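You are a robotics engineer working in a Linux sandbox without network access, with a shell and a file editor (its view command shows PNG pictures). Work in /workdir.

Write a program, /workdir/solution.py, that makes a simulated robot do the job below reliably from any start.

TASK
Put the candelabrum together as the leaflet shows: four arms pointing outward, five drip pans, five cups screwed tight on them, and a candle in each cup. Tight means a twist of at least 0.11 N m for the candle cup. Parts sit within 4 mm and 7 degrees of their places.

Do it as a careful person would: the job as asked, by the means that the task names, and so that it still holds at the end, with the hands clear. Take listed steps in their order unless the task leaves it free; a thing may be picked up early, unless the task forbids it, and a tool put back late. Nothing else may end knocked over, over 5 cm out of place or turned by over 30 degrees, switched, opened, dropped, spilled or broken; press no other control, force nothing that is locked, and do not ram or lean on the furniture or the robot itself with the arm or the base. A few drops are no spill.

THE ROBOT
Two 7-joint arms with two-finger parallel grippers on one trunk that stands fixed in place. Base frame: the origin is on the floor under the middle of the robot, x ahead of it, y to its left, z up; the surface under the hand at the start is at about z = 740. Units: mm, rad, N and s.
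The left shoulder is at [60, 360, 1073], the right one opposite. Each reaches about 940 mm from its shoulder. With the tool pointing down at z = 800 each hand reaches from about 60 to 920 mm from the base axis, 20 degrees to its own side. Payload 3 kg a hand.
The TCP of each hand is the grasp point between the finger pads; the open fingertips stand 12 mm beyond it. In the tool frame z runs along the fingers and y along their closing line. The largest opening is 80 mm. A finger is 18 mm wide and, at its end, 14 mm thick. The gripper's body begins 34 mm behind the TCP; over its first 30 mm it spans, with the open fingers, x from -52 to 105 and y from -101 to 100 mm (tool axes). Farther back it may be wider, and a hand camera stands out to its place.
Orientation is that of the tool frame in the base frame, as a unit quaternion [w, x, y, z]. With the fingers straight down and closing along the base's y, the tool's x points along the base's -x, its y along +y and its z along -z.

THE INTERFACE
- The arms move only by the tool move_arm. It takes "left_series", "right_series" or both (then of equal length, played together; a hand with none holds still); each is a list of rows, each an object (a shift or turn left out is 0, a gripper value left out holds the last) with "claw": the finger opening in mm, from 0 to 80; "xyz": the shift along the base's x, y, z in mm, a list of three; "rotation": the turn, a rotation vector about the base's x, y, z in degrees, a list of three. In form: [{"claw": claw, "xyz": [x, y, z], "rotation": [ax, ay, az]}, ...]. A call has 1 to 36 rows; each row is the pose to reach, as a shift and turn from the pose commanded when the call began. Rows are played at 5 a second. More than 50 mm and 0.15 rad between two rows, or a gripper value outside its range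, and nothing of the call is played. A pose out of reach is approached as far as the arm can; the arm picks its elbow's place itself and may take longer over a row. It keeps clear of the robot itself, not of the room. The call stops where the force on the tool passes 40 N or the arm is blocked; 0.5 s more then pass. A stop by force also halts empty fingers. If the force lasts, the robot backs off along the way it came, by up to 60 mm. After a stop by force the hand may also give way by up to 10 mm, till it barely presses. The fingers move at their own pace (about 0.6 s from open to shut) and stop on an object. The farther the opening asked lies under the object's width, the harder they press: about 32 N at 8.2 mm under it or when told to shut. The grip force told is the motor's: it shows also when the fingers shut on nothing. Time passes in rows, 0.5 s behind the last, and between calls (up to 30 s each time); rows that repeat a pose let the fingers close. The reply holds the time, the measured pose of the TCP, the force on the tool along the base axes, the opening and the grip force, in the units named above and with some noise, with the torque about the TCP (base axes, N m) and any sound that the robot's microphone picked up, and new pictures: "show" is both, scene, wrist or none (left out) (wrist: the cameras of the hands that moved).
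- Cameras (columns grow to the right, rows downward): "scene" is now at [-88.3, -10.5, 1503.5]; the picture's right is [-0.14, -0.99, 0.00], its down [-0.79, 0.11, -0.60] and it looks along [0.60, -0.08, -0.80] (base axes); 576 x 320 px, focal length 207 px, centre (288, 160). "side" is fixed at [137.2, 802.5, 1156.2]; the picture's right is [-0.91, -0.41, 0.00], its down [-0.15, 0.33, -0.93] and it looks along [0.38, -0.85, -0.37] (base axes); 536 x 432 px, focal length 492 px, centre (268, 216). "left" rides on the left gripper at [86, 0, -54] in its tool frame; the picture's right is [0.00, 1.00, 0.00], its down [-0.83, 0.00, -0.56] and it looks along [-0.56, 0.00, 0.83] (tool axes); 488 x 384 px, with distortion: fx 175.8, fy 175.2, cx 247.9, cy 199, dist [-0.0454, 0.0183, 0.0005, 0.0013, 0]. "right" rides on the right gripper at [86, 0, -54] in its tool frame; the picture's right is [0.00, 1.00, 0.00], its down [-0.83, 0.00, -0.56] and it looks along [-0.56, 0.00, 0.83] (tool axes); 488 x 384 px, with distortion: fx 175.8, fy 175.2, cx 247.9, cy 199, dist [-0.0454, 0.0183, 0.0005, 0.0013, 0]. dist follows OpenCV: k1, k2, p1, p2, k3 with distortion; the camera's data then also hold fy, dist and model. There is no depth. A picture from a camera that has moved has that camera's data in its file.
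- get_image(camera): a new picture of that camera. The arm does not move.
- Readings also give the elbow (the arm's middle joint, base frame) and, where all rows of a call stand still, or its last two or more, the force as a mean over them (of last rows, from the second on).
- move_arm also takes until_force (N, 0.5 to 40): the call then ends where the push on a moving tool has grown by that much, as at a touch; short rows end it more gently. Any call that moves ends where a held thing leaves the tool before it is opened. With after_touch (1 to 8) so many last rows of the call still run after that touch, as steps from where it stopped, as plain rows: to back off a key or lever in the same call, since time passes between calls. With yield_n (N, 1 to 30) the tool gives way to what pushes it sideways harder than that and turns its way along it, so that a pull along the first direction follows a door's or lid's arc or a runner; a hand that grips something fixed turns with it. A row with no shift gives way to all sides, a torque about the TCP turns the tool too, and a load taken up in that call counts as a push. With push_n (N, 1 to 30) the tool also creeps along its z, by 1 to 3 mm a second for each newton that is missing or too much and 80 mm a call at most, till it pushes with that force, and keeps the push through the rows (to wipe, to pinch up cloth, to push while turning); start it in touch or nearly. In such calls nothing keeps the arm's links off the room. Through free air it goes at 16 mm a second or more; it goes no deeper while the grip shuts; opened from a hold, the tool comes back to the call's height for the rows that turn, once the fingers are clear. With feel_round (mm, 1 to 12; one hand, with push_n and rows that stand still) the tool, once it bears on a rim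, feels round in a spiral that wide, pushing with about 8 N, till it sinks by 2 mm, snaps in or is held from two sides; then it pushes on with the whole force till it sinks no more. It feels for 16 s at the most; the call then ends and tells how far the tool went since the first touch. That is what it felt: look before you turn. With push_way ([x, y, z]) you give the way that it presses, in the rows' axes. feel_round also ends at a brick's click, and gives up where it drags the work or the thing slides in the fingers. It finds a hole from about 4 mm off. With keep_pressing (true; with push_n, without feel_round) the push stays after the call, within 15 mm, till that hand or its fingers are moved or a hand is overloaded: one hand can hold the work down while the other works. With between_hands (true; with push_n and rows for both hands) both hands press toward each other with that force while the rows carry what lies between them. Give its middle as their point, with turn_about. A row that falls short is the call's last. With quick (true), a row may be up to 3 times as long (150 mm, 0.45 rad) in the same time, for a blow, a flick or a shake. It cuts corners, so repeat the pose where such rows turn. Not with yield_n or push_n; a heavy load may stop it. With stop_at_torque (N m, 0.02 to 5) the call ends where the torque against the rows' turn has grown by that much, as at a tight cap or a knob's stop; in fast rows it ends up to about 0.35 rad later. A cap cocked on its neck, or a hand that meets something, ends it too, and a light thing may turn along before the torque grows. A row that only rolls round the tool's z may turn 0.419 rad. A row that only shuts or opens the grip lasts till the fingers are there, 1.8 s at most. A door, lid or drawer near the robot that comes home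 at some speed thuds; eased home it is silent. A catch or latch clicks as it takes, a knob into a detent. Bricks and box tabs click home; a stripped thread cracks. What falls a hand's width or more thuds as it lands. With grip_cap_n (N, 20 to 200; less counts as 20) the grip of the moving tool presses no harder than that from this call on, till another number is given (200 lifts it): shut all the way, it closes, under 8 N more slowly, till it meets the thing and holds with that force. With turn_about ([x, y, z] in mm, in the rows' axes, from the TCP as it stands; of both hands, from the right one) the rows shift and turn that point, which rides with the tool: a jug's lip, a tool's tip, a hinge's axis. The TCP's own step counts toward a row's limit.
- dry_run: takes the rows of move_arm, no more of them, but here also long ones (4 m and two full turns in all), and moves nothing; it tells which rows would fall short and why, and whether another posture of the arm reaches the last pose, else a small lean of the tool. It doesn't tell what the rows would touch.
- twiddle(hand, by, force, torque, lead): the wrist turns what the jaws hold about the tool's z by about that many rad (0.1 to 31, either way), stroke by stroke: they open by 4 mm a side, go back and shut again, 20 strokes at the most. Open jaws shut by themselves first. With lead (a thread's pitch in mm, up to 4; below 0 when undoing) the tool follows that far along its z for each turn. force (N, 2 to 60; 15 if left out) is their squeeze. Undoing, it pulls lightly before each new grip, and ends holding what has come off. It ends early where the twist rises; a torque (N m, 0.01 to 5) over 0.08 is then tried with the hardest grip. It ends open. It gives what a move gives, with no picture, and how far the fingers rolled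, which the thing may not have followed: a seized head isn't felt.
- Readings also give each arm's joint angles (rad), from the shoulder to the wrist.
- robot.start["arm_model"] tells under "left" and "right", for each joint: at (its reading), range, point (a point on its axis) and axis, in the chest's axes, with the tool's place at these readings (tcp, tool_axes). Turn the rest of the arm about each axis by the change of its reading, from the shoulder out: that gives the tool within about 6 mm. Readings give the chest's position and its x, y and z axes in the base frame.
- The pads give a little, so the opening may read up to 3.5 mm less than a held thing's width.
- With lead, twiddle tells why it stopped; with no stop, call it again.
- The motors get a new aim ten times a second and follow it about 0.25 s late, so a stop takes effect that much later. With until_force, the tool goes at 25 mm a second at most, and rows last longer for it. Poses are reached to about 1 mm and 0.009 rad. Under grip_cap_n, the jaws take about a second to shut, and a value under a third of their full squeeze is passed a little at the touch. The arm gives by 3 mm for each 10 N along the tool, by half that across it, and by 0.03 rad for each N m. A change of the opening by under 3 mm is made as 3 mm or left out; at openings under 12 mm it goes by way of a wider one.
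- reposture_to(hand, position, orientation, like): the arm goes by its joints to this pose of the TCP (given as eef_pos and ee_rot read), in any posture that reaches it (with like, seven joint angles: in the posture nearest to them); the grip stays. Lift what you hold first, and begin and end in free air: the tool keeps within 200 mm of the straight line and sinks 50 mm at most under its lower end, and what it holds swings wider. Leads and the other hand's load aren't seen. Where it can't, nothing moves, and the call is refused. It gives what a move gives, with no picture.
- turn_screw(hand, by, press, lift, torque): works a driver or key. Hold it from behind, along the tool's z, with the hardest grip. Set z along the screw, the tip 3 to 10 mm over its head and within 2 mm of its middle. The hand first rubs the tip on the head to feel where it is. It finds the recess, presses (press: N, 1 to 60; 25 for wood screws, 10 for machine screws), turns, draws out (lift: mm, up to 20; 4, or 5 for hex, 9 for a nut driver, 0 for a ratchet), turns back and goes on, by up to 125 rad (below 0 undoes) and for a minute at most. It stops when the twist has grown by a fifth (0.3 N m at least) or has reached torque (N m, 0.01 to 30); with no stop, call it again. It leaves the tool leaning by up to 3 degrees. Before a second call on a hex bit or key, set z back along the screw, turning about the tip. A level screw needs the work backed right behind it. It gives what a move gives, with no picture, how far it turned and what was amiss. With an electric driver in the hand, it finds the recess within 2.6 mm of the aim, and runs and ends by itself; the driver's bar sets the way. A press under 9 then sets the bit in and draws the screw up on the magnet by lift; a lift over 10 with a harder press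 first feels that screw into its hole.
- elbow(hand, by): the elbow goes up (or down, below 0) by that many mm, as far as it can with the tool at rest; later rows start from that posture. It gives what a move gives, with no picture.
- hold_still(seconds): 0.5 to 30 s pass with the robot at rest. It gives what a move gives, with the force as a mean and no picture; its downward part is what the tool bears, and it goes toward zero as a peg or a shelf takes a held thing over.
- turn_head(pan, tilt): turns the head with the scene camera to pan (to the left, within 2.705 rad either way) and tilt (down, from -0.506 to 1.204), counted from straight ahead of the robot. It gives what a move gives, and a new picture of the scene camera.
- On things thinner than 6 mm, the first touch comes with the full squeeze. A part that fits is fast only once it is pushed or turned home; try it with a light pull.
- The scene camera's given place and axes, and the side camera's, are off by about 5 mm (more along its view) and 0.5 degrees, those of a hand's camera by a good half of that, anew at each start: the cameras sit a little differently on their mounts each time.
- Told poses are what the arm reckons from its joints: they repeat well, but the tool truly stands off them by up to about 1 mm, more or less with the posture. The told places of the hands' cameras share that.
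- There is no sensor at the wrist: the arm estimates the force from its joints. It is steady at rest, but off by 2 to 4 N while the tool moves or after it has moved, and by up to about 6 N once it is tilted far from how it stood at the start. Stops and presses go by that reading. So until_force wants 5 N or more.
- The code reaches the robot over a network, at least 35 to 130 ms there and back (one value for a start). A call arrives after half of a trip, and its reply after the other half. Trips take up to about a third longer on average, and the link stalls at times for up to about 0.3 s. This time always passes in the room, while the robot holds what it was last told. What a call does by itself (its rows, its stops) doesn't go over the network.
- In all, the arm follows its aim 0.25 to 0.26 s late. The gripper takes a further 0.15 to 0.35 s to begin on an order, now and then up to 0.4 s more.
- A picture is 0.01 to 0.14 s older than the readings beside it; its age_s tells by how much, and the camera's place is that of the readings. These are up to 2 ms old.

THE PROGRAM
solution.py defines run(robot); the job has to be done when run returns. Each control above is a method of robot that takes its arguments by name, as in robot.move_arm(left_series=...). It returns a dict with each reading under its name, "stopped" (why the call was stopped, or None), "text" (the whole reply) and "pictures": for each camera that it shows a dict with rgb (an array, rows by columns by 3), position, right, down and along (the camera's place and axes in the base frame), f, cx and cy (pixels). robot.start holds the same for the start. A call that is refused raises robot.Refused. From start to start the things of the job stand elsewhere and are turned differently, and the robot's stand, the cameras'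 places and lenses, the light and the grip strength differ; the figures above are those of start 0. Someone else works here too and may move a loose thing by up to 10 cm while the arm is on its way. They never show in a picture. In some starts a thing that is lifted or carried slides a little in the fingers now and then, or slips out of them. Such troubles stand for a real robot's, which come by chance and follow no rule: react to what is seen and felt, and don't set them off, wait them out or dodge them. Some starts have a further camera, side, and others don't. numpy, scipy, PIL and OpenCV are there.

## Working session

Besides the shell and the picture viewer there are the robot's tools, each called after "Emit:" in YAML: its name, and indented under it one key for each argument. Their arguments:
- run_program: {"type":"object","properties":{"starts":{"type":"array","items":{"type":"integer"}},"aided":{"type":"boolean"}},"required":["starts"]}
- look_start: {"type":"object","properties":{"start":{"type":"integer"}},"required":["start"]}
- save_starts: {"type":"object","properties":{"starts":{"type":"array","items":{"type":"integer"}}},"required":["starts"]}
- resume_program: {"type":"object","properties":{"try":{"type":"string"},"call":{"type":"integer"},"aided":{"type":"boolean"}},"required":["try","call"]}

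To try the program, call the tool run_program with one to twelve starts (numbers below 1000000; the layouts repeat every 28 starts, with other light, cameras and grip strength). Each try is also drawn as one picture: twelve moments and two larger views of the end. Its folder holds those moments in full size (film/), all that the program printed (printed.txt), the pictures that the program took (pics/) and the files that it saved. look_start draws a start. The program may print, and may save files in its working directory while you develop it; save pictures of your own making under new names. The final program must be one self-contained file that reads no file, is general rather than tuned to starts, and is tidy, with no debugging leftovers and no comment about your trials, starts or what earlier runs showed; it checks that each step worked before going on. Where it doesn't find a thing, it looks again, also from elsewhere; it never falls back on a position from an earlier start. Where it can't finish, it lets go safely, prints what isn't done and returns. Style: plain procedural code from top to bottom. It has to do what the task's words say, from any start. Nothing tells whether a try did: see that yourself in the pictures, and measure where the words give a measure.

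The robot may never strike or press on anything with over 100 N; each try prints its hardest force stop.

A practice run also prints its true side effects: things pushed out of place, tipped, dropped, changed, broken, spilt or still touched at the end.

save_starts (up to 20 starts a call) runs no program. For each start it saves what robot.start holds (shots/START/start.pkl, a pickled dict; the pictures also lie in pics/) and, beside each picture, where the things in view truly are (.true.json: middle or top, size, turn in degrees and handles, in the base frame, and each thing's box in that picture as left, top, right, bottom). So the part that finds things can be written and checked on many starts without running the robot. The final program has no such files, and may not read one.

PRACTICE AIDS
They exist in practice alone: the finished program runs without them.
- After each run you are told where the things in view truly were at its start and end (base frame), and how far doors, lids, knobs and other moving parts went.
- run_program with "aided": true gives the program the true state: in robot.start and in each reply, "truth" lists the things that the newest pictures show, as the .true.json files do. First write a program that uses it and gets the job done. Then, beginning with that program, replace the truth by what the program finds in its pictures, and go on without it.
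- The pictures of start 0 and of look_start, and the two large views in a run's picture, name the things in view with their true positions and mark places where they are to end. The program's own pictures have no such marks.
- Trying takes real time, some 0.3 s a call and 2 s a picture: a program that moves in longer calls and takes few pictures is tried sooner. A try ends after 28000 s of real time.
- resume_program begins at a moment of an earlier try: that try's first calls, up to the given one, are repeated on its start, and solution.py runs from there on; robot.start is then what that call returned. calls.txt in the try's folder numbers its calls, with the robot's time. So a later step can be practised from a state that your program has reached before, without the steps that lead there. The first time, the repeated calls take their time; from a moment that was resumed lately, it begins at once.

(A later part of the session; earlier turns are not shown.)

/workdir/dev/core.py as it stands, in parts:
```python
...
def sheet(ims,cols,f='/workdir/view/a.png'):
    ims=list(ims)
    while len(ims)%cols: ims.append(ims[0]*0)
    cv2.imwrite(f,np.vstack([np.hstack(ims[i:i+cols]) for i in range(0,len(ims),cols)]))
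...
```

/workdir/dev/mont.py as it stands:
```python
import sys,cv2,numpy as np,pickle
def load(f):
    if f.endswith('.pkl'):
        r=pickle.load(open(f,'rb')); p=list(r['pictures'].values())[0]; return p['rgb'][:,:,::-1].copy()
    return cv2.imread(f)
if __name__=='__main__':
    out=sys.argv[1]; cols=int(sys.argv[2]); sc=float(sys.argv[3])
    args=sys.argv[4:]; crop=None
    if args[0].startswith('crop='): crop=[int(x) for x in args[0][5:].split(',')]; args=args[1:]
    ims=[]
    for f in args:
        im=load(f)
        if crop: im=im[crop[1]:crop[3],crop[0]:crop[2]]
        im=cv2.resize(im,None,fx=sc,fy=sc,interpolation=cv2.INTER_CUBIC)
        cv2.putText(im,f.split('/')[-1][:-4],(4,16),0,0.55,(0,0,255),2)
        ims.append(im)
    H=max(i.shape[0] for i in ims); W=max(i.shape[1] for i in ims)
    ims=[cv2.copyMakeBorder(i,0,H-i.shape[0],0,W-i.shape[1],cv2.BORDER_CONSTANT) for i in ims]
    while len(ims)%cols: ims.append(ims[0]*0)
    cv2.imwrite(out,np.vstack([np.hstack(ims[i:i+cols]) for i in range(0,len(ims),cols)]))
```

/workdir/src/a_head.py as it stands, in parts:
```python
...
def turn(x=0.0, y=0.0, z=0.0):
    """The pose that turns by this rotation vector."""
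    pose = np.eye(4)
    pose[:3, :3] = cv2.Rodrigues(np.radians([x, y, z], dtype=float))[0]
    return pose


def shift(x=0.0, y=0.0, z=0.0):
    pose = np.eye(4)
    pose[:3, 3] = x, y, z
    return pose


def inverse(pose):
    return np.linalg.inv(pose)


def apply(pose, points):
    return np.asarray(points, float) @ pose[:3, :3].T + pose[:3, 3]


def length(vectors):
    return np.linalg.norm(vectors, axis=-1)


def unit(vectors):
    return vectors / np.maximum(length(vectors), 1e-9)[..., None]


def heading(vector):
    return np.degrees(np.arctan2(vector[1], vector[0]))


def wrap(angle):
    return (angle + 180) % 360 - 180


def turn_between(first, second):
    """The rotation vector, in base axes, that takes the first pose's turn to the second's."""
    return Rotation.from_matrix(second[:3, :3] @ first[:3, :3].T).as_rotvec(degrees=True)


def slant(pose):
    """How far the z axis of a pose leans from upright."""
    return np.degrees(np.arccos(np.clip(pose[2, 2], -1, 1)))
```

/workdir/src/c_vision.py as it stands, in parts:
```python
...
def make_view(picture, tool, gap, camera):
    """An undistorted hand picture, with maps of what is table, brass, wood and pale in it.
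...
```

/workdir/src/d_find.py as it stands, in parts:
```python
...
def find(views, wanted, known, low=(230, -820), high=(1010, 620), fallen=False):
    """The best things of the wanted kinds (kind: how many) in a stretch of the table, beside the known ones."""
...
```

```bash
cd /workdir && ls start0/pics pics runs/005_start0 runs/005_start0/film | head -80; python3 -c "
import json
d=json.load(open('shots/0/pics/'+[f for f in __import__('os').listdir('shots/0/pics') if f.endswith('scene.true.json')][0]))
print(json.dumps(d)[:2500])
"
```

```text
pics:

runs/005_start0:
arm_grip.pkl
arm_in.pkl
arm_over.pkl
calls.txt
candle_grip.pkl
candle_in.pkl
candle_on.pkl
candle_over.pkl
cup_grip.pkl
cup_in.pkl
cup_on.pkl
cup_over.pkl
film
film.png
pan_grip.pkl
pan_in.pkl
pan_on.pkl
pan_over.pkl
pics
printed.txt
solution.py

runs/005_start0/film:
00_0s.png
01_11s.png
02_25s.png
03_39s.png
04_50s.png
05_78s.png
06_84s.png
07_96s.png
08_180s.png
09_219s.png
10_247s.png
11_270s.png

start0/pics:
000_left.json
000_left.png
000_right.json
000_right.png
000_scene.json
000_scene.png
000_side.json
000_side.png
{"time_s": 0.0, "things": [{"name": "candelabrum arm", "centre": [551.0, 19.0, 761.0], "size": [106.0, 22.0, 46.0], "yaw": 164.0, "tilt": 2, "foot_top_z": [736.0, 786.0], "box": [261, 138, 269, 157]}, {"name": "candelabrum arm", "centre": [646.0, -182.0, 761.0], "size": [106.0, 22.0, 46.0], "yaw": -19.0, "tilt": 2, "foot_top_z": [736.0, 786.0], "box": [301, 120, 307, 140]}, {"name": "candelabrum arm", "centre": [349.0, 202.0, 766.0], "size": [106.0, 22.0, 46.0], "yaw": -86.0, "tilt": 3, "foot_top_z": [740.0, 792.0], "box": [209, 185, 236, 197]}, {"name": "candelabrum arm", "centre": [366.0, -260.0, 761.0], "size": [106.0, 22.0, 46.0], "yaw": -87.0, "tilt": 2, "foot_top_z": [736.0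, 786.0], "box": [322, 169, 347, 180]}, {"name": "drip pan", "centre": [670.0, 209.0, 746.0], "size": [50.0, 48.0, 12.0], "yaw": 144.0, "tilt": 0, "foot_top_z": [740.0, 752.0], "box": [221, 132, 231, 141]}, {"name": "short candle", "centre": [330.0, -471.0, 790.0], "size": [20.0, 20.0, 90.0], "yaw": -89.0, "tilt": 0, "foot_top_z": [745.0, 835.0], "box": [382, 164, 394, 177]}, {"name": "drip pan", "centre": [394.0, 363.0, 746.0], "size": [50.0, 48.0, 12.0], "yaw": -18.0, "tilt": 0, "foot_top_z": [740.0, 752.0], "box": [179, 182, 192, 194]}, {"name": "short candle", "centre": [383.0, -469.0, 790.0], "size": [20.0, 20.0, 90.0], "yaw": -89.0, "tilt": 0, "foot_top_z": [745.0, 835.0], "box": [377, 154, 388, 167]}, {"name": "drip pan", "centre": [381.0, -150.0, 746.0], "size": [50.0, 48.0, 12.0], "yaw": 98.0, "tilt": 0, "foot_top_z": [740.0, 752.0], "box": [302, 171, 314, 182]}, {"name": "short candle", "centre": [436.0, -468.0, 790.0], "size": [20.0, 20.0, 90.0], "yaw": -89.0, "tilt": 0, "foot_top_z": [745.0, 835.0], "box": [372, 144, 382, 158]}, {"name": "drip pan", "centre": [513.0, 296.0, 746.0], "size": [50.0, 48.0, 12.0], "yaw": 72.0, "tilt": 0, "foot_top_z": [740.0, 752.0], "box": [199, 158, 211, 169]}, {"name": "short candle", "centre": [489.0, -467.0, 790.0], "size": [20.0, 20.0, 90.0], "yaw": -89.0, "tilt": 0, "foot_top_z": [745.0, 835.0], "box": [368, 135, 377, 149]}, {"name": "drip pan", "centre": [641.0, 97.0, 746.0], "size": [50.0, 48.0, 12.0], "yaw": 6.0, "tilt": 0, "foot_top_z": [740.0, 752.0], "box": [244, 134, 254, 143]}, {"name": "short candle", "centre": [542.0, -466.0, 790.0], "size": [20.0, 20.0, 90.0], "yaw": -89.0, "tilt": 0, "foot_top_z": [745.0, 835.0], "box": [364, 127, 372, 140]}, {"name": "candle cup", "centre": [296.0, -116.0, 756.0], "size": [29.0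, 28.0, 32.
```

View /workdir/start0/pics/000_side.png

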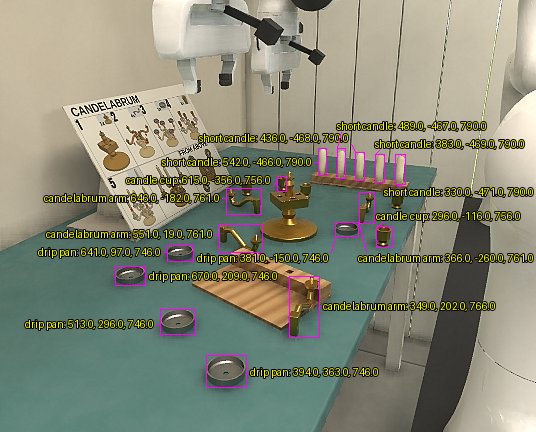

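```bash
cd /workdir && R=runs/005_start0; python3 dev/mont.py view/a.png 4 2 crop=148,110,348,300 $R/arm_grip.pkl $R/pan_grip.pkl $R/cup_grip.pkl $R/candle_grip.pkl $R/arm_over.pkl $R/pan_over.pkl $R/cup_over.pkl $R/candle_over.pkl $R/arm_in.pkl $R/pan_on.pkl $R/cup_on.pkl $R/candle_on.pkl; cat $R/printed.txt | cut -c1-330 | head -80; sed -n '/^def run/,$p' $R/solution.py
```

```text
      err [0.17 0.27 0.  ] [ 0.01 -0.17  0.28]
gripped arm t=9.5 l [595.    6.7 774. ] yaw -15.7 F [-0.4, 1.4, 2.5] T [-0.16, -0.23, 0.04] gap 13.9 gf 32.0 stop None
 t=11.1 l [594.5   5.8 814.3] yaw -16.3 F [-1.4, 1.2, -1.2] T [-0.2, -0.21, 0.04] gap 13.9 gf 32.0 stop None
      err [ 0.46  0.54 -0.2 ] [-0.   -0.05  0.27]
      err [ 0.36 -0.46 -0.2 ] [-0.   -0.05  0.27]
      err [-0.64 -0.26  0.5 ] [-0.12 -0.14 -0.2 ]
   TRUTH candelabrum arm [446.0, -52.0, 853.0] 135.0 1 [830.0, 876.0]
{'until_force': 7} t=21.2 l [478.9 -85.2 856.1] yaw -45.2 F [1.7, -0.3, -1.6] T [-0.03, -0.01, 0.03] gap 13.9 gf 32.1 stop stopped in row 7 (left hand): the force on the tool changed by as much as was asked; the commanded pose now lies on the row's line, as far along as the tool got
   | left joints allow a turn about the tool's z of: [4.363, -2.793] | stopped in row 7 (left hand): the force on the tool changed by as much as was asked; the commanded pose now lies on the row's line, as far along as the tool got
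   TRUTH candelabrum arm [446.0, -52.0, 845.0] 135.0 1 [822.0, 868.0]
{'push_n': 10, 'feel_round': 4, 'push_way': [0, 0, -1]} t=24.7 l [480.3 -86.1 835.9] yaw -45.1 F [1.9, 1.4, 1.2] T [-0.1, 0.2, 0.01] gap 13.9 gf 32.2 stop stopped in row 3 (left hand): it sank and bears again, or is held from two sides; the commanded pose is now the measured one
   | left joints allow a turn about the tool's z of: [4.363, -2.793] | the left tool went since the first touch: [1.2, -1.0, -20.1] | stopped in row 3 (left hand): it sank and bears again, or is held from two sides; the commanded pose is now the measured one
   TRUTH candelabrum arm [448.0, -53.0, 825.0] 135.0 0 [802.0, 848.0]
   TRUTH candelabrum arm [447.0, -53.0, 824.0] 135.0 1 [800.0, 848.0]
      err [0.5 0.1 0.5] [ 0.04 -0.08  0.14]
gripped pan t=39.0 l [513.4 296.2 755.3] yaw -19.8 F [0.1, 0.5, 0.8] T [0.02, -0.08, 0.09] gap 49.2 gf 32.2 stop None
 t=40.4 l [512.9 296.2 795.2] yaw -20.1 F [-0.8, -0.7, 0.5] T [0.13, -0.13, -0.16] gap 49.2 gf 32.4 stop None
      err [ 0.08 -0.08 -0.3 ] [ 0.28 -0.17 -0.25]
      err [-0.82  0.02  0.8 ] [-0.31  0.04  0.33]
      err [-0.02  0.02 -0.3 ] [ 0.29 -0.18 -0.15]
   TRUTH drip pan [417.0, -22.0, 861.0] 46.0 0 [855.0, 867.0]
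{'until_force': 7} t=52.5 l [418.1 -22.6 849.8] yaw -45.0 F [-1.1, 0.1, 5.7] T [0.01, -0.17, -0.03] gap 49.2 gf 31.8 stop None
   | left joints allow a turn about the tool's z of: [4.363, -2.094]
   TRUTH drip pan [418.0, -22.0, 840.0] 46.0 0 [834.0, 846.0]
{'push_n': 8, 'feel_round': 4, 'push_way': [0, 0, -1]} t=69.5 l [418.9 -19.8 847.2] yaw -45.0 F [-1.1, 0.7, 8.2] T [-0.07, -0.07, 0.1] gap 49.2 gf 32.3 stop None
   | left joints allow a turn about the tool's z of: [4.363, -2.094] | the left tool went since the first touch: [1.1, 2.9, -2.1]
   TRUTH drip pan [419.0, -19.0, 839.0] 47.0 2 [832.0, 846.0]
   TRUTH drip pan [419.0, -20.0, 840.0] 48.0 1 [834.0, 847.0]
      err [-0.3 -0.1  0.4] [0. 0. 0.]
gripped cup t=85.5 r [ 614.9 -355.9  766.6] yaw -0.0 F [-2.0, -1.7, -0.9] T [0.29, -0.18, -0.15] gap 28.7 gf 31.3 stop None
 t=86.9 r [ 614.5 -356.   805.7] yaw -0.0 F [-0.3, -1.8, -2.0] T [0.34, 0.13, -0.21] gap 28.7 gf 31.8 stop None
      err [ 0.5 -0.2  0.1] [-0.06 -0.22 -0.02]
      err [-0.3  0.9  0. ] [-0.02  0.36 -0.02]
      err [ 0.3 -0.8 -0.4] [-0.06 -0.22 -0.02]
   TRUTH candle cup [419.0, -21.0, 874.0] 87.0 0 [858.0, 891.0]
{'until_force': 7} t=99.1 r [418.4 -19.9 865.9] yaw -29.8 F [-1.1, -1.1, -0.3] T [0.18, -0.06, 0.14] gap 28.7 gf 32.2 stop stopped in row 11 (right hand): the force on the tool changed by as much as was asked; the commanded pose now lies on the row's line, as far along as the tool got
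   | right joints allow a turn about the tool's z of: [0.698, -5.585] | stopped in row 11 (right hand): the force on the tool changed by as much as was asked; the commanded pose now lies on the row's line, as far along as the tool got
   TRUTH candle cup [419.0, -20.0, 856.0] 87.0 1 [839.0, 872.0]
{'push_n': 8, 'feel_round': 4, 'push_way': [0, 0, -1]} t=116.3 r [416.9 -18.6 863.6] yaw -32.5 F [2.1, -6.8, 6.1] T [0.24, -0.07, -0.23] gap 28.4 gf 31.7 stop None
   | right joints allow a turn about the tool's z of: [0.698, -5.76] | the right tool went since the first touch: [-1.4, 1.4, -2.1]
   TRUTH candle cup [418.0, -19.0, 854.0] 83.0 3 [836.0, 871.0]
twiddle t=180.0 r [417.2 -19.7 864.8] yaw -52.6 F [-0.5, -2.3, -0.2] T [0.43, 0.02, -0.11] gap 44.6 gf 0.1 stop None
   | fingers rolled: 16.057 | strokes: 6
   TRUTH candle cup [418.0, -20.0, 853.0] -122.0 1 [836.0, 870.0]
[0.606, 0.206, 0.148, 2.426, -0.091, 0.51, 1.749]
twiddle t=205.4 r [417.5 -19.3 864.7] yaw 36.0 F [0.5, -1.9, -0.7] T [0.28, -0.03, -0.09] gap 42.6 gf 0.0 stop the twist at the wrist rose to the torque asked for
   | fingers rolled: 2.356 | strokes: 3 | stopped: the twist at the wrist rose to the torque asked for
   TRUTH candle cup [418.0, -20.0, 853.0] 87.0 1 [836.0, 869.0]
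[0.403, 0.218, 0.342, 2.426, -0.168, 0.508, 0.257]
twiddle t=219.1 r [418.4 -19.6 866.6] yaw 9.5 F [-0.5, -2.0, -1.5] T [0.39, 0.07, -0.18] gap 44.9 gf 0.1 stop the twist at the wrist rose to the torque asked for
   | fingers rolled: 0.384 | strokes: 2 | stopped: the twist at the wrist rose to the torque asked for
   TRUTH candle cup [418.0, -20.0, 853.0] 87.0 1 [836.0, 869.0]
[0.469, 0.208, 0.279, 2.424, -0.141, 0.511, 0.7]
   TRUTH candelabrum arm [447.0, -52.0, 824.0] 133.0 1 [800.0, 848.0]
   TRUTH drip pan [418.0, -20.0, 840.0] 47.0 1 [834.0, 847.0]
   TRUTH candle cup [418.0, -20.0, 853.0] 87.0 1 [836.0, 869.0]
      err [-0.2  0.2 -0.6] [-0.16 -0.16  0.16]
gripped candle t=231.8 r [ 541.7 -465.8  814.4] yaw 90.2 F [-0.4, -2.3, 0.0] T [0.3, 0.0, -0.11] gap 20.1 gf 32.2 stop None
 t=233.4 r [ 542.2 -465.7  854.9] yaw 89.8 F [-0.6, -1.4, -1.7] T [0.28, -0.04, -0.21] gap 20.1 gf 32.2 stop None
      err [ 0.2  0.6 -0.3] [-0.12 -0.44  0.09]
      err [ 0.2 -0.8 -0.2] [-0.08  0.14  0.09]
      err [ 0.3  0.2 -0.3] [-0.08  0.14  0.09]
   TRUTH short candle [419.0, -19.0, 926.0] 151.0 0 [881.0, 971.0]
   TRUTH candle cup [418.0, -20.0, 853.0] 87.0 1 [836.0, 869.0]
{'until_force': 7} t=247.3 r [418.  -19.  921.2] yaw -29.9 F [1.5, -2.2, -0.1] T [0.36, 0.27, 0.12] gap 20.1 gf 32.2 stop None
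   | right joints allow a turn about the tool's z of: [0.698, -5.585]
   TRUTH short candle [418.0, -19.0, 897.0] 151.0 0 [852.0, 942.0]
   TRUTH candle cup [418.0, -20.0, 853.0] 87.0 1 [836.0, 869.0]
{'push_n': 12, 'feel_round': 4, 'push_way': [0, 0, -1]} t=264.5 r [415.1 -20.1 918.7] yaw -31.0 F [-0.2, -2.4, 7.8] T [0.35, -0.15, -0.06] gap 19.8 gf 32.1 stop None
   | right joints allow a turn about the tool's z of: [0.698, -5.061] | the right tool went since the first touch: [-3.1, -1.8, -1.4]
   TRUTH short candle [416.0, -20.0, 895.0] 155.0 1 [850.0, 940.0]
   TRUTH candle cup [417.0, -20.0, 851.0] 87.0 2 [834.0, 868.0]
   TRUTH candelabrum arm [447.0, -51.0, 824.0] 132.0 1 [800.0, 848.0]
   TRUTH drip pan [418.0, -20.0, 840.0] 47.0 1 [834.0, 847.0]
   TRUTH short candle [417.0, -19.0, 896.0] 155.0 1 [851.0, 942.0]
   TRUTH candle cup [418.0, -20.0, 853.0] 87.0 1 [836.0, 869.0]
def run(robot):
    S['robot']=robot; S['r']=robot.start
    B=np.array([494.8,-100.6,0])
    h='left'
    go('right',[450,-420,1080])
    pick(h,np.array([551,19,774])-45.6*u(164),down(-16,12),45,'arm')
    insert(h,B+22*u(135)+[0,0,838],down(-45,10),26,'arm')
    go(h,claw=35,hold=2); p,R=pose(h); go(h,p+[0,0,40],step=15); go(h,p+[0,0,140]); truth('arm',p)
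    pick(h,[513,296,755],down(-20,-15),75,'pan')
    insert(h,B+110*u(135)+[0,0,853],down(-45,-15),18,'pan',8)
    go(h,claw=70,hold=2); p,R=pose(h); go(h,p+[0,0,40],step=15); snap(h,'pan_on'); go(h,p+[0,0,140]); truth('pan',p)
    go(h,[450,400,1050],down(0))
    h='right'
    pick(h,[615,-356,766],down(0),55,'cup')
    insert(h,[p[0],p[1],867],down(-30),18,'cup',8)
    for i in range(3):
        S['r']=robot.twiddle(hand=h,by=20,force=20,torque=0.2,lead=1.0); brief(h,'twiddle'); extra(); truth('cup',p); print(S['r'][h+'_joint angles'])
    go(h,claw=55,hold=2); p,R=pose(h); go(h,p+[0,0,40],step=15); snap(h,'cup_on'); go(h,p+[0,0,140]); truth('',p)
    pick(h,[542,-466,815],down(90),50,'candle')
    insert(h,[p[0],p[1],925],down(-30),26,'candle',12)
    go(h,claw=55,hold=2); p,R=pose(h); go(h,p+[0,0,40],step=15); snap(h,'candle_on'); go(h,p+[0,0,140]); truth('',p)
```

View /workdir/view/a.png

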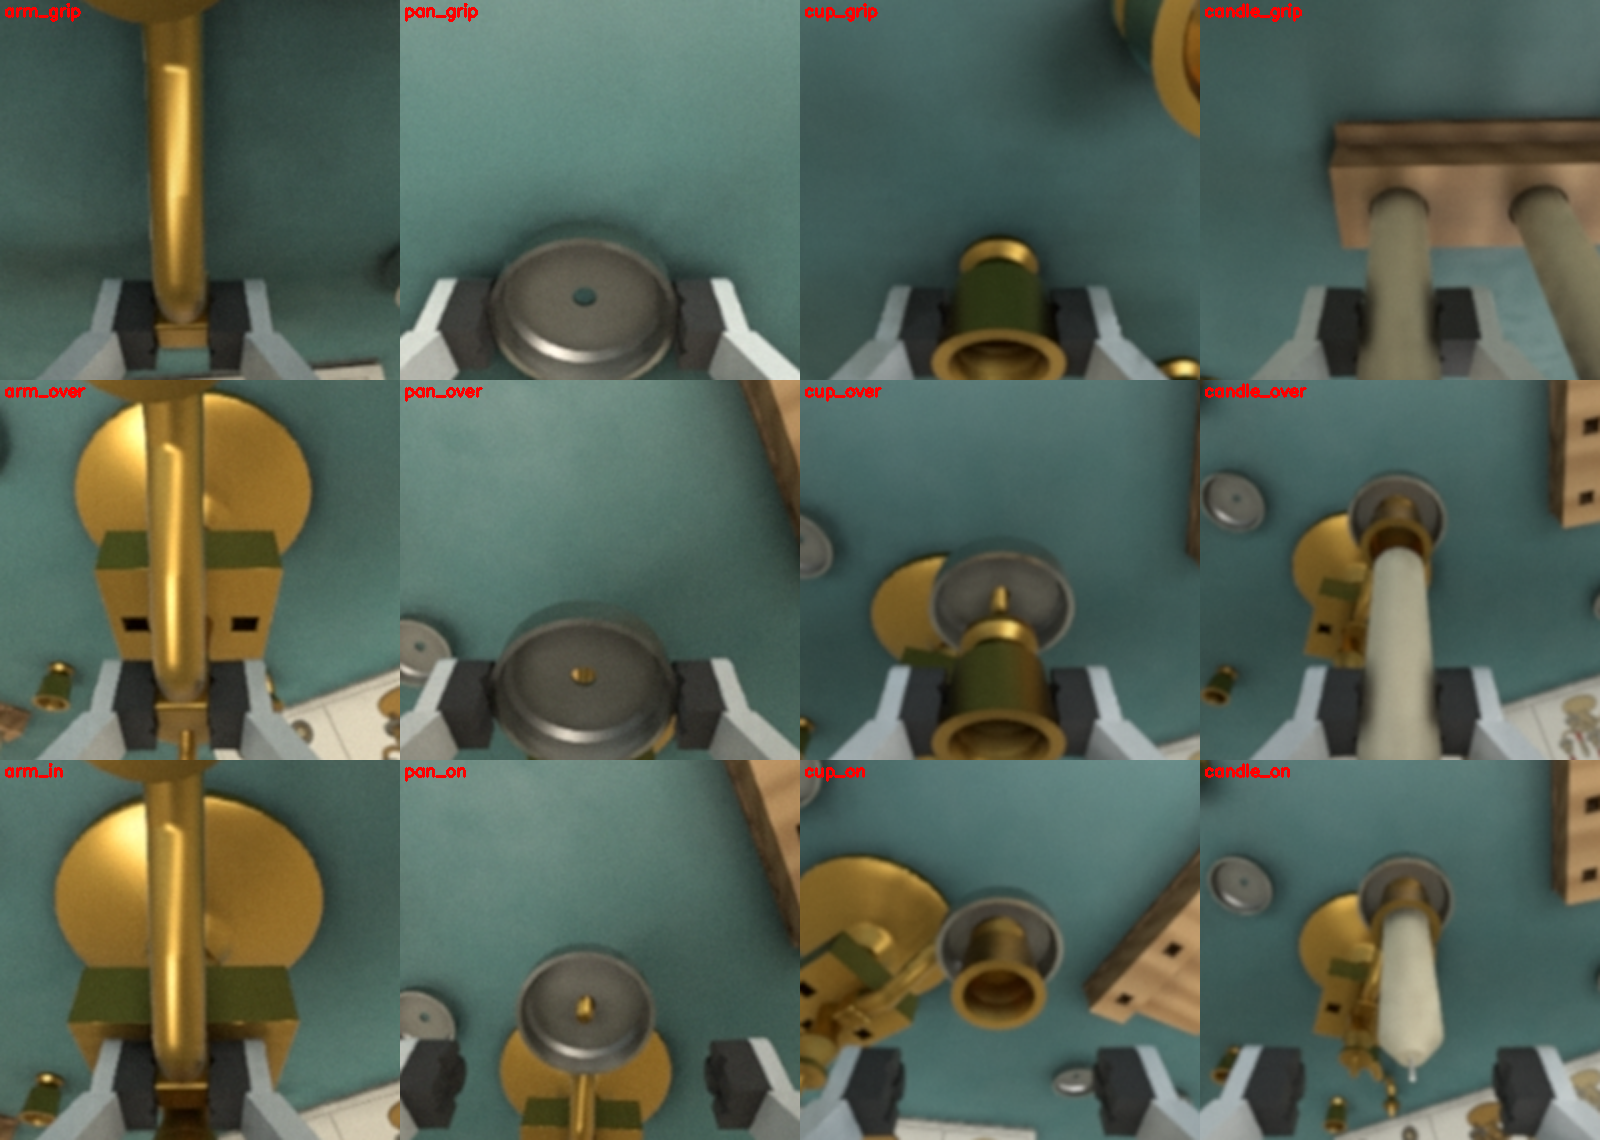

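```bash
cd /workdir && cat > dev/a.py <<'E'
exec(open('/workdir/dev/core.py').read())
import itertools
ims=[]
B=[((-22,-102,-50),(22,102,-34)),((-32,-104,-110),(32,104,-50)),((-52,-25,-90),(0,25,-34)),((62,-22,-82),(110,22,-34)),((-55,-55,-290),(55,55,-100))]
n=0
for s in range(28):
    r=pickle.load(open(f'shots/{s}/start.pkl','rb'))
    if 'side' not in r['pictures']: continue
    p=r['pictures']['side']; R=np.array([p['right'],p['down'],p['along']])
    h=min(HANDS,key=lambda h:length(np.array(r[h+'_eef_pos'])-p['position']))
    T=shift(*r[h+'_eef_pos'])@turn(y=180)
    pr=lambda P:(lambda q:q[...,:2]/q[...,2:]*p['f']+(p['cx'],p['cy']))((apply(T,P)-p['position'])@R.T)
    c=pr(np.array([20,0,-70.]))
    if c[1]<45: continue
    sc=3.2; A=np.array([[sc,0,250-sc*c[0]],[0,sc,250-sc*c[1]]])
    im=cv2.warpAffine(p['rgb'][...,::-1],A,(500,500),flags=cv2.INTER_CUBIC)
    for lo,hi in B:
        C=np.array(list(itertools.product(*zip(lo,hi))),float); U=(pr(C)*sc+A[:,2]).astype(int)
        for i in range(8):
            for b in (1,2,4):
                if not i&b: cv2.line(im,tuple(map(int,U[i])),tuple(map(int,U[i|b])),(0,0,255),1)
    print(s,h,apply(inverse(T),p['position'])); ims.append(im)
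sheet(ims[:6],3)
print(r['arm_model']['right']); print({k:v for k,v in r['pictures']['left'].items() if k!='rgb'})
E
python3 dev/a.py
```

```text
1 left [ 315.   540.4 -247.7]
2 left [ 263.6  558.3 -133.7]
3 left [ 342.8  478.8 -175.5]
4 left [ 336.   532.7 -191.5]
5 left [ 514.7  417.5 -189.1]
7 left [-356.5  375.9 -238.9]
9 left [-223.6  627.4 -171.5]
11 left [ 455.4  397.6 -327.6]
14 left [ 502.8  408.5 -197.7]
15 right [ 611.1 -540.5 -303.6]
16 left [ 529.4  903.8 -144.3]
17 left [ 721.2  682.3 -346.3]
19 left [293.8 529.4 -48.5]
20 left [ 559.9  399.4 -170.8]
21 left [123.1 660.1 -98. ]
22 left [ 561.6  834.3 -329.2]
23 left [ 476.   412.2 -179.4]
24 left [ 317.   481.2 -205.5]
25 left [ 440.4  411.3 -122.8]
27 left [ 477.3  381.  -133.6]
{'at': [0.31748, -0.04817, 0.07784, 2.1965, 0.00471, 0.99257, 0.3927], 'range': [[-2.86234, 2.86234], [-1.72788, 1.72788], [-2.86234, 2.86234], [0.10472, 3.03687], [-2.86234, 2.86234], [-0.57596, 3.12414], [-3.64774, 2.07694]], 'point': [[60.0, -360.0, 0.0], [60.0, -360.0, 0.0], [45.5, -364.8, 315.6], [121.6, -333.0, 319.6], [460.2, -192.3, 179.1], [460.2, -192.3, 179.1], [541.6, -158.6, 72.1]], 'axis': [[0.0, 0.0, 1.0], [-0.3122, 0.95, 0.0], [-0.0458, -0.0151, 0.9988], [-0.3851, 0.9229, -0.0038], [0.774, 0.3207, -0.546], [-0.3827, 0.9239, 0.0002], [0.0005, 0.0004, -1.0]], 'slides': [False, False, False, False, False, False, False], 'tcp': [541.7, -158.5, -27.9], 'tool_axes': [[-1.0, 0.0, -0.0005], [0.0, 1.0, 0.0004], [0.0005, 0.0004, -1.0]]}
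{'position': array([ 486.3,  347.9, 1130.4]), 'right': array([-0.,  1., -0.]), 'down': array([0.83, 0.  , 0.56]), 'along': array([ 0.56, -0.  , -0.83]), 'f': 175.8, 'cx': 247.9, 'cy': 199.0, 'fy': 175.2, 'dist': array([-0.05,  0.02,  0.  ,  0.  ,  0.  ]), 'model': 'radial', 'age_s': 0.031}
```

View /workdir/view/a.png

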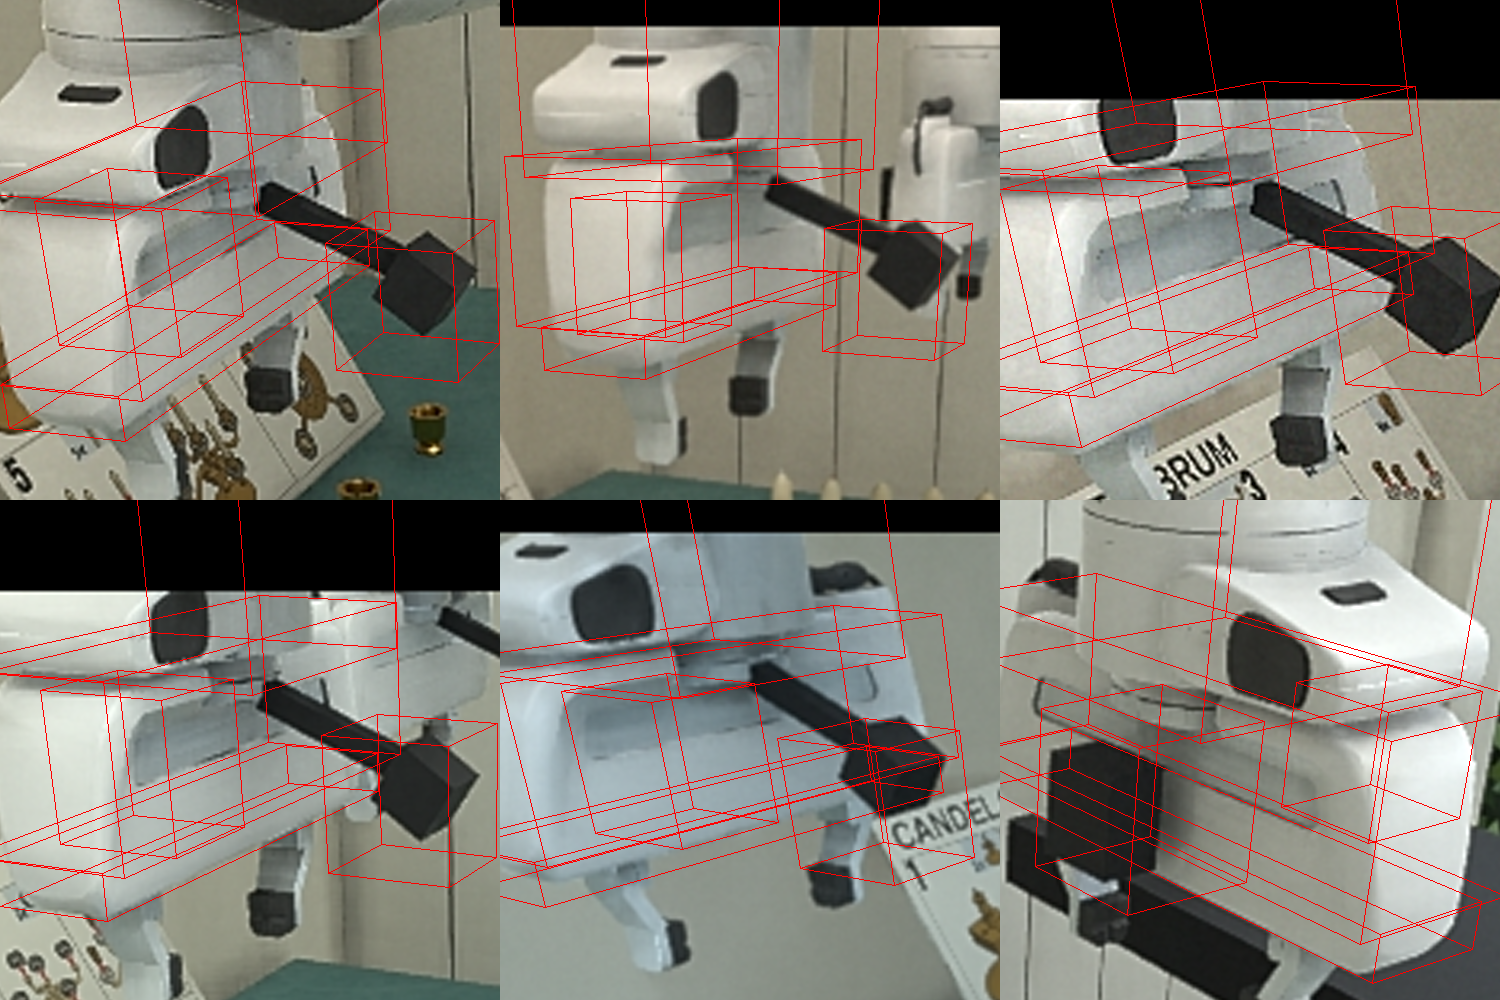

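```bash
cd /workdir && sed -i 's/for s in range(28):/for s,h,bx in [(7,"left",0),(7,"right",0),(9,"left",0),(7,"left",1),(7,"right",1),(9,"left",1)]:/; s/^    h=min.*//; s/for lo,hi in B:/for lo,hi in B*bx:/; s/^B=.*/B=[((-20,-102,-50),(20,102,-34)),((-52,-22,-88),(-20,22,-40)),((70,-17,-90),(118,17,-44))]/; s/if c\[1\]<45: continue//; s/sc=3.2;/sc=3.2*length(T[:3,3]-p["position"])\/650;/' dev/a.py && python3 dev/a.py | head -6; python3 - <<'E'
import pickle,numpy as np
r=pickle.load(open('/workdir/shots/3/start.pkl','rb'))
print({k:v for k,v in r['pictures']['left'].items() if k!='rgb'}); print(r['left_eef_pos'],r['left_ee_rot']); print(r.keys())
E
```

```text
7 left [-356.5  375.9 -238.9]
7 right [-446.4  849.8 -239.3]
9 left [-223.6  627.4 -171.5]
7 left [-356.5  375.9 -238.9]
7 right [-446.4  849.8 -239.3]
9 left [-223.6  627.4 -171.5]
{'position': array([ 531.7,  274.4, 1162.3]), 'right': array([1.7e-03, 1.0e+00, 8.0e-04]), 'down': array([ 0.8263, -0.0019,  0.5631]), 'along': array([ 5.631e-01, -3.000e-04, -8.263e-01]), 'f': 175.8, 'cx': 247.9, 'cy': 199.0, 'fy': 175.2, 'dist': array([-0.0454,  0.0183,  0.0005,  0.0013,  0.    ]), 'model': 'radial', 'age_s': 0.046}
[618.4, 274.7, 1108.1] [0.0, 0.0, 1.0, 0.0]
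dict_keys(['stopped', 'text', 'time_s', 'left_eef_pos', 'left_ee_rot', 'left_wrist_force', 'left_wrist_torque', 'left_finger_gap', 'left_grasp_force', 'left_joint angles', 'left_elbow', 'right_eef_pos', 'right_ee_rot', 'right_wrist_force', 'right_wrist_torque', 'right_finger_gap', 'right_grasp_force', 'right_joint angles', 'right_elbow', 'chest position', 'chest axes', 'head pan, tilt', 'pictures', 'arm_model'])
```

View /workdir/view/a.png

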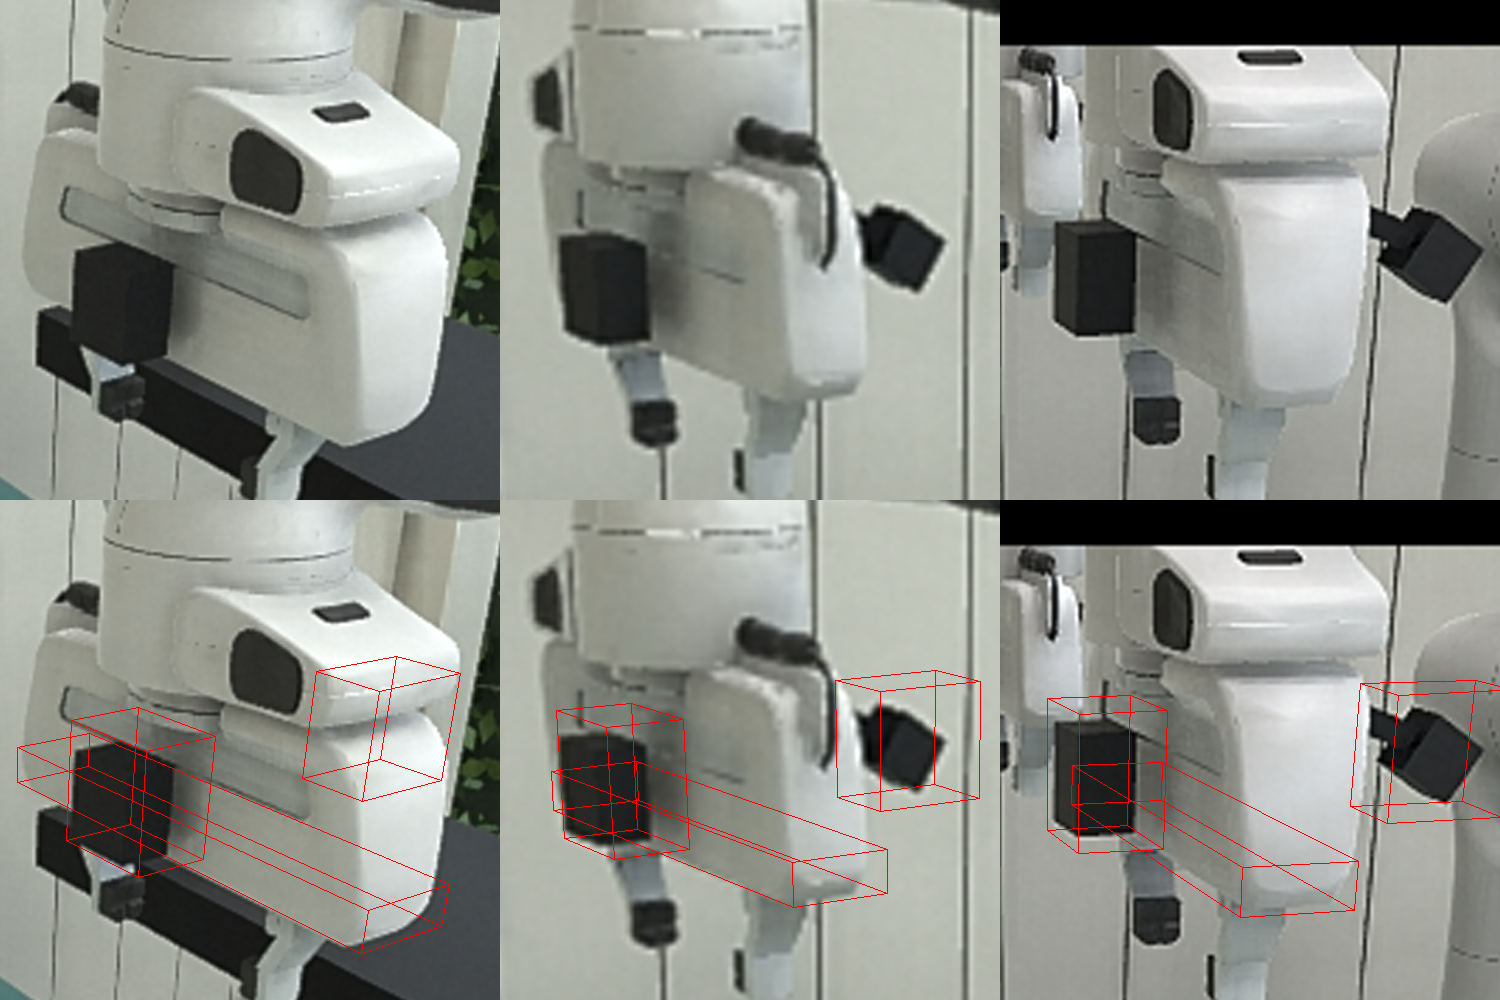

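```bash
cd /workdir && cat > src/e_move.py <<'E'
# ---------------------------------------------------------------- moving the arms

def down(yaw, tilt=0.0):
    """The tool's turn with the fingers down, leaning by tilt towards yaw, the way that its camera looks."""
    return turn(z=yaw) @ turn(y=180 - tilt)


def raised(pose, height):
    return shift(z=height) @ pose


def arm_points(job, hand, pose):
    """The shoulder, the wrist and the root of the hand at this pose of the tool."""
    shoulder, root = job["shoulder"][hand], apply(pose, (0, 0, -207))
    outward = root - shoulder
    return shoulder, root - 88 * unit(outward - outward @ pose[:3, 2] * pose[:3, 2]), root


def azimuth(job, hand, pose):
    return heading(pose[:3, 3] - job["shoulder"][hand])


def roll(job, hand, pose):
    """About how far the wrist is rolled from the middle of its range."""
    return wrap(heading(pose[:3, 1]) - 90 - azimuth(job, hand, pose) + 45 * SIDE[hand])


def steps(job, hand, poses, stride):
    """Poses close enough for rows, along these ones; the wrist rolls the way round that it can."""
    way = []
    for start, end in zip(poses, poses[1:]):
        spin = roll(job, hand, end) - roll(job, hand, start) + azimuth(job, hand, end) - azimuth(job, hand, start)
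        lean = turn_between(start, turn(z=-spin) @ end)
        offset = end[:3, 3] - start[:3, 3]
        count = int(max(length(offset) / stride, (abs(spin) + length(lean)) / stride * 5.5)) + 1
        for share in np.arange(1, count + 1) / count:
            way.append(turn(z=share * spin) @ turn(*share * lean) @ start)
            way[-1][:3, 3] = start[:3, 3] + share * offset
    return way


def rows(start, poses):
    return [{"xyz": (pose - start)[:3, 3].tolist(), "rotation": turn_between(start, pose).tolist()} for pose in poses]


def tool_pose(job, hand):
    w, x, y, z = job["now"][hand + "_ee_rot"]
    pose = shift(*job["now"][hand + "_eef_pos"])
    pose[:3, :3] = Rotation.from_quat([x, y, z, w]).as_matrix()
    return pose


def finger_gap(job, hand):
    return job["now"][hand + "_finger_gap"]


def note_reply(job, hand, reply, aim=None):
    """Keeps the readings, and the pose that the arm now aims at: the next rows count from that."""
    job["now"] = reply
    pose = tool_pose(job, hand)
    if aim is not None and not reply["stopped"]:
        offset, twist = (pose - aim)[:3, 3], turn_between(aim, pose)
        if length(offset) > 1.5 or length(twist) > 1: log('   off aim', hand, offset, twist, ps(aim))  #D
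        pose = turn(*0.2 * twist) @ aim
        pose[:3, 3] = aim[:3, 3] + 0.2 * offset
    job["aim"][hand] = pose


def move(job, hand, poses, claw=None, stride=45, hold=0, show="none", **options):
    """Takes the tool through these poses. Returns why it was stopped, or None."""
    way = steps(job, hand, [job["aim"][hand], *poses], stride)
    way += way[-1:] * hold
    while way:
        start = job["aim"][hand]
        count = next((i for i, pose in enumerate(way[:36]) if length(turn_between(start, pose)) > 165), 36)
        part, way = way[:count], way[count:]
        series = [row if claw is None else {**row, "claw": float(claw)} for row in rows(start, part)]
        reply = job["robot"].move_arm(**{hand + "_series": series}, show="none" if way else show, **options)
        note_reply(job, hand, reply, part[-1])
        if reply["stopped"]:
            return reply["stopped"]
    return None


def go(job, hand, poses, **options):
    """A move that nothing should stop."""
    stopped = move(job, hand, poses, **options)
    if stopped:
        raise RuntimeError(stopped)


def look(job, hand, poses, **options):
    """Goes through these poses and returns the hand camera's view from the last."""
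    go(job, hand, poses, hold=1, show="wrist", **options)
    return make_view(job["now"]["pictures"][hand], tool_pose(job, hand), finger_gap(job, hand), job["cameras"][hand])


E
cat > dev/tail.py <<'E'

import pickle, time
np.set_printoptions(precision=2, suppress=True, linewidth=200)
DEV = {'n': 0, 't': 0.0, 'job': None, 'truth': []}
def ps(T):
    return '(%.1f %.1f %.1f yaw %.1f sl %.1f)' % (*T[:3, 3], heading(T[:, 0]), slant(T))
def pt(T):
    y = heading(T[:3, 1]) - 90; z = (turn(z=-y) @ T)[:3, 2]
    return '(%.1f %.1f %.1f yaw %.0f tilt %.0f lean %.0f)' % (*T[:3, 3], wrap(y), np.degrees(np.arctan2(z[0], -z[2])), np.degrees(np.arcsin(T[2, 1])))
def th(t):
    return '%s%s m%.2f c%.2f' % (t['kind'], ps(t['pose']), t.get('met', -1), t.get('match', -1))
def log(*a):
    print('[%d %.0f]' % (DEV['n'], DEV['t']), *a, flush=True)
def checkpoint(job):
    pickle.dump({k: v for k, v in job.items() if k not in ('robot', 'now', 'views')}, open('job%03d.pkl' % DEV['n'], 'wb'))
class Proxy:
    def __init__(s, robot): s.r = robot; s.start = robot.start; s.Refused = robot.Refused
    def __getattr__(s, name):
        def call(**kw):
            DEV['n'] += 1
            r = getattr(s.r, name)(**kw)
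            DEV['t'] = r.get('time_s', DEV['t'])
            if r.get('stopped') and 'as much as was asked' not in r['stopped']: log('   STOP', name, r['stopped'])
            snd = [l for l in r['text'].split('\n') if any(w in l for w in ('sound', 'heard', 'thud', 'click', 'crack'))]
            if snd: log('   SOUND', snd)
            if r.get('pictures'):
                pickle.dump(r, open('v%03d.pkl' % DEV['n'], 'wb')); DEV['truth'] = r.get('truth', [])
            return r
        return call
_run = run
def run(robot):
    t = time.process_time()
    try: _run(Proxy(robot))
    finally: log('END cpu %.0f' % (time.process_time() - t))
E
cat > dev/build.py <<'E'
import glob,sys,re
src=''.join(open(f).read() for f in sorted(glob.glob('/workdir/src/*.py')))
if sys.argv[1:]==['final']:
    src=''.join(l for l in src.splitlines(True) if not l.rstrip().endswith('#D')).rstrip()+'\n'
else:
    for f in sys.argv[1:]: src+='\n'+open(f).read()
    src+=open('/workdir/dev/tail.py').read()
open('/workdir/solution.py','w').write(src); compile(src,'s','exec'); print(len(src.splitlines()),'lines')
E
cat > dev/x_cal.py <<'E'
def run(robot):
    job={'robot':robot,'now':robot.start,'cameras':{h:{'error':np.eye(4)} for h in HANDS},'shoulder':{h:np.array([60,360*SIDE[h],1073.]) for h in HANDS}}
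    job['aim']={h:tool_pose(job,h) for h in HANDS}
    park={h:shift(400,500*SIDE[h]-50,1060)@down(0,-20) for h in HANDS}
    V=[]
    go(job,'right',[park['right']])
    for h,ys in (('left',(330,40)),('right',(-520,-230))):
        for x,y,t in ((520,ys[1],-30),(700,ys[1],-10),(700,ys[0],-10),(520,ys[0],-30)):
            V.append(look(job,h,[shift(x,y,1040)@down(0,t)]))
    foot=find(V,{'foot':1},[])[0]; log(th(foot)); c=foot['pose'][:3,3]
    for h in HANDS:
        az=azimuth(job,h,foot['pose'])
        for r,t,z,dx,dy in ((-135,-15,910,0,0),(-135,-15,1020,0,0),(-90,0,910,30,50),(-45,-15,910,0,0),(-45,15,920,0,0),(0,0,910,30,-50),(45,-15,910,0,0),(45,-15,1020,0,0),(45,0,910,90,0),(90,-30,910,-10,0),(135,-15,910,0,0)):
            T=shift(c[0],c[1],z)@turn(z=az-45*SIDE[h]+r)@shift(dx,dy)@down(0,t)
            s,w,_=arm_points(job,h,T)
            if length(s-w)>712: continue
            look(job,h,[T],claw=60); log('cal',h,pt(T),'%.0f'%length(s-w),job['now'][h+'_joint angles'])
        go(job,h,[raised(job['aim'][h],100),park[h]])
    h='right'
    for P in ([shift(500,-300,900)@down(-70),shift(500,-300,900)@down(190)],[shift(900,-300,900)@down(0),shift(500,-300,900)@down(0)],[shift(200,-50,800)@down(0,30)]):
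        way=steps(job,h,[job['aim'][h]]+P,200)
        try: r=robot.dry_run(right_series=rows(job['aim'][h],way)); log(len(way),{k:v for k,v in r.items()})
        except robot.Refused as e: log('refused',e)
    for T in (shift(880,-400,1100)@down(0),shift(700,-400,1100)@down(0)):
        log(move(job,h,[T]),pt(tool_pose(job,h)),job['now']['text'].split('\n')[-3:])
E
python3 dev/build.py dev/x_cal.py
```

```text
663 lines
```

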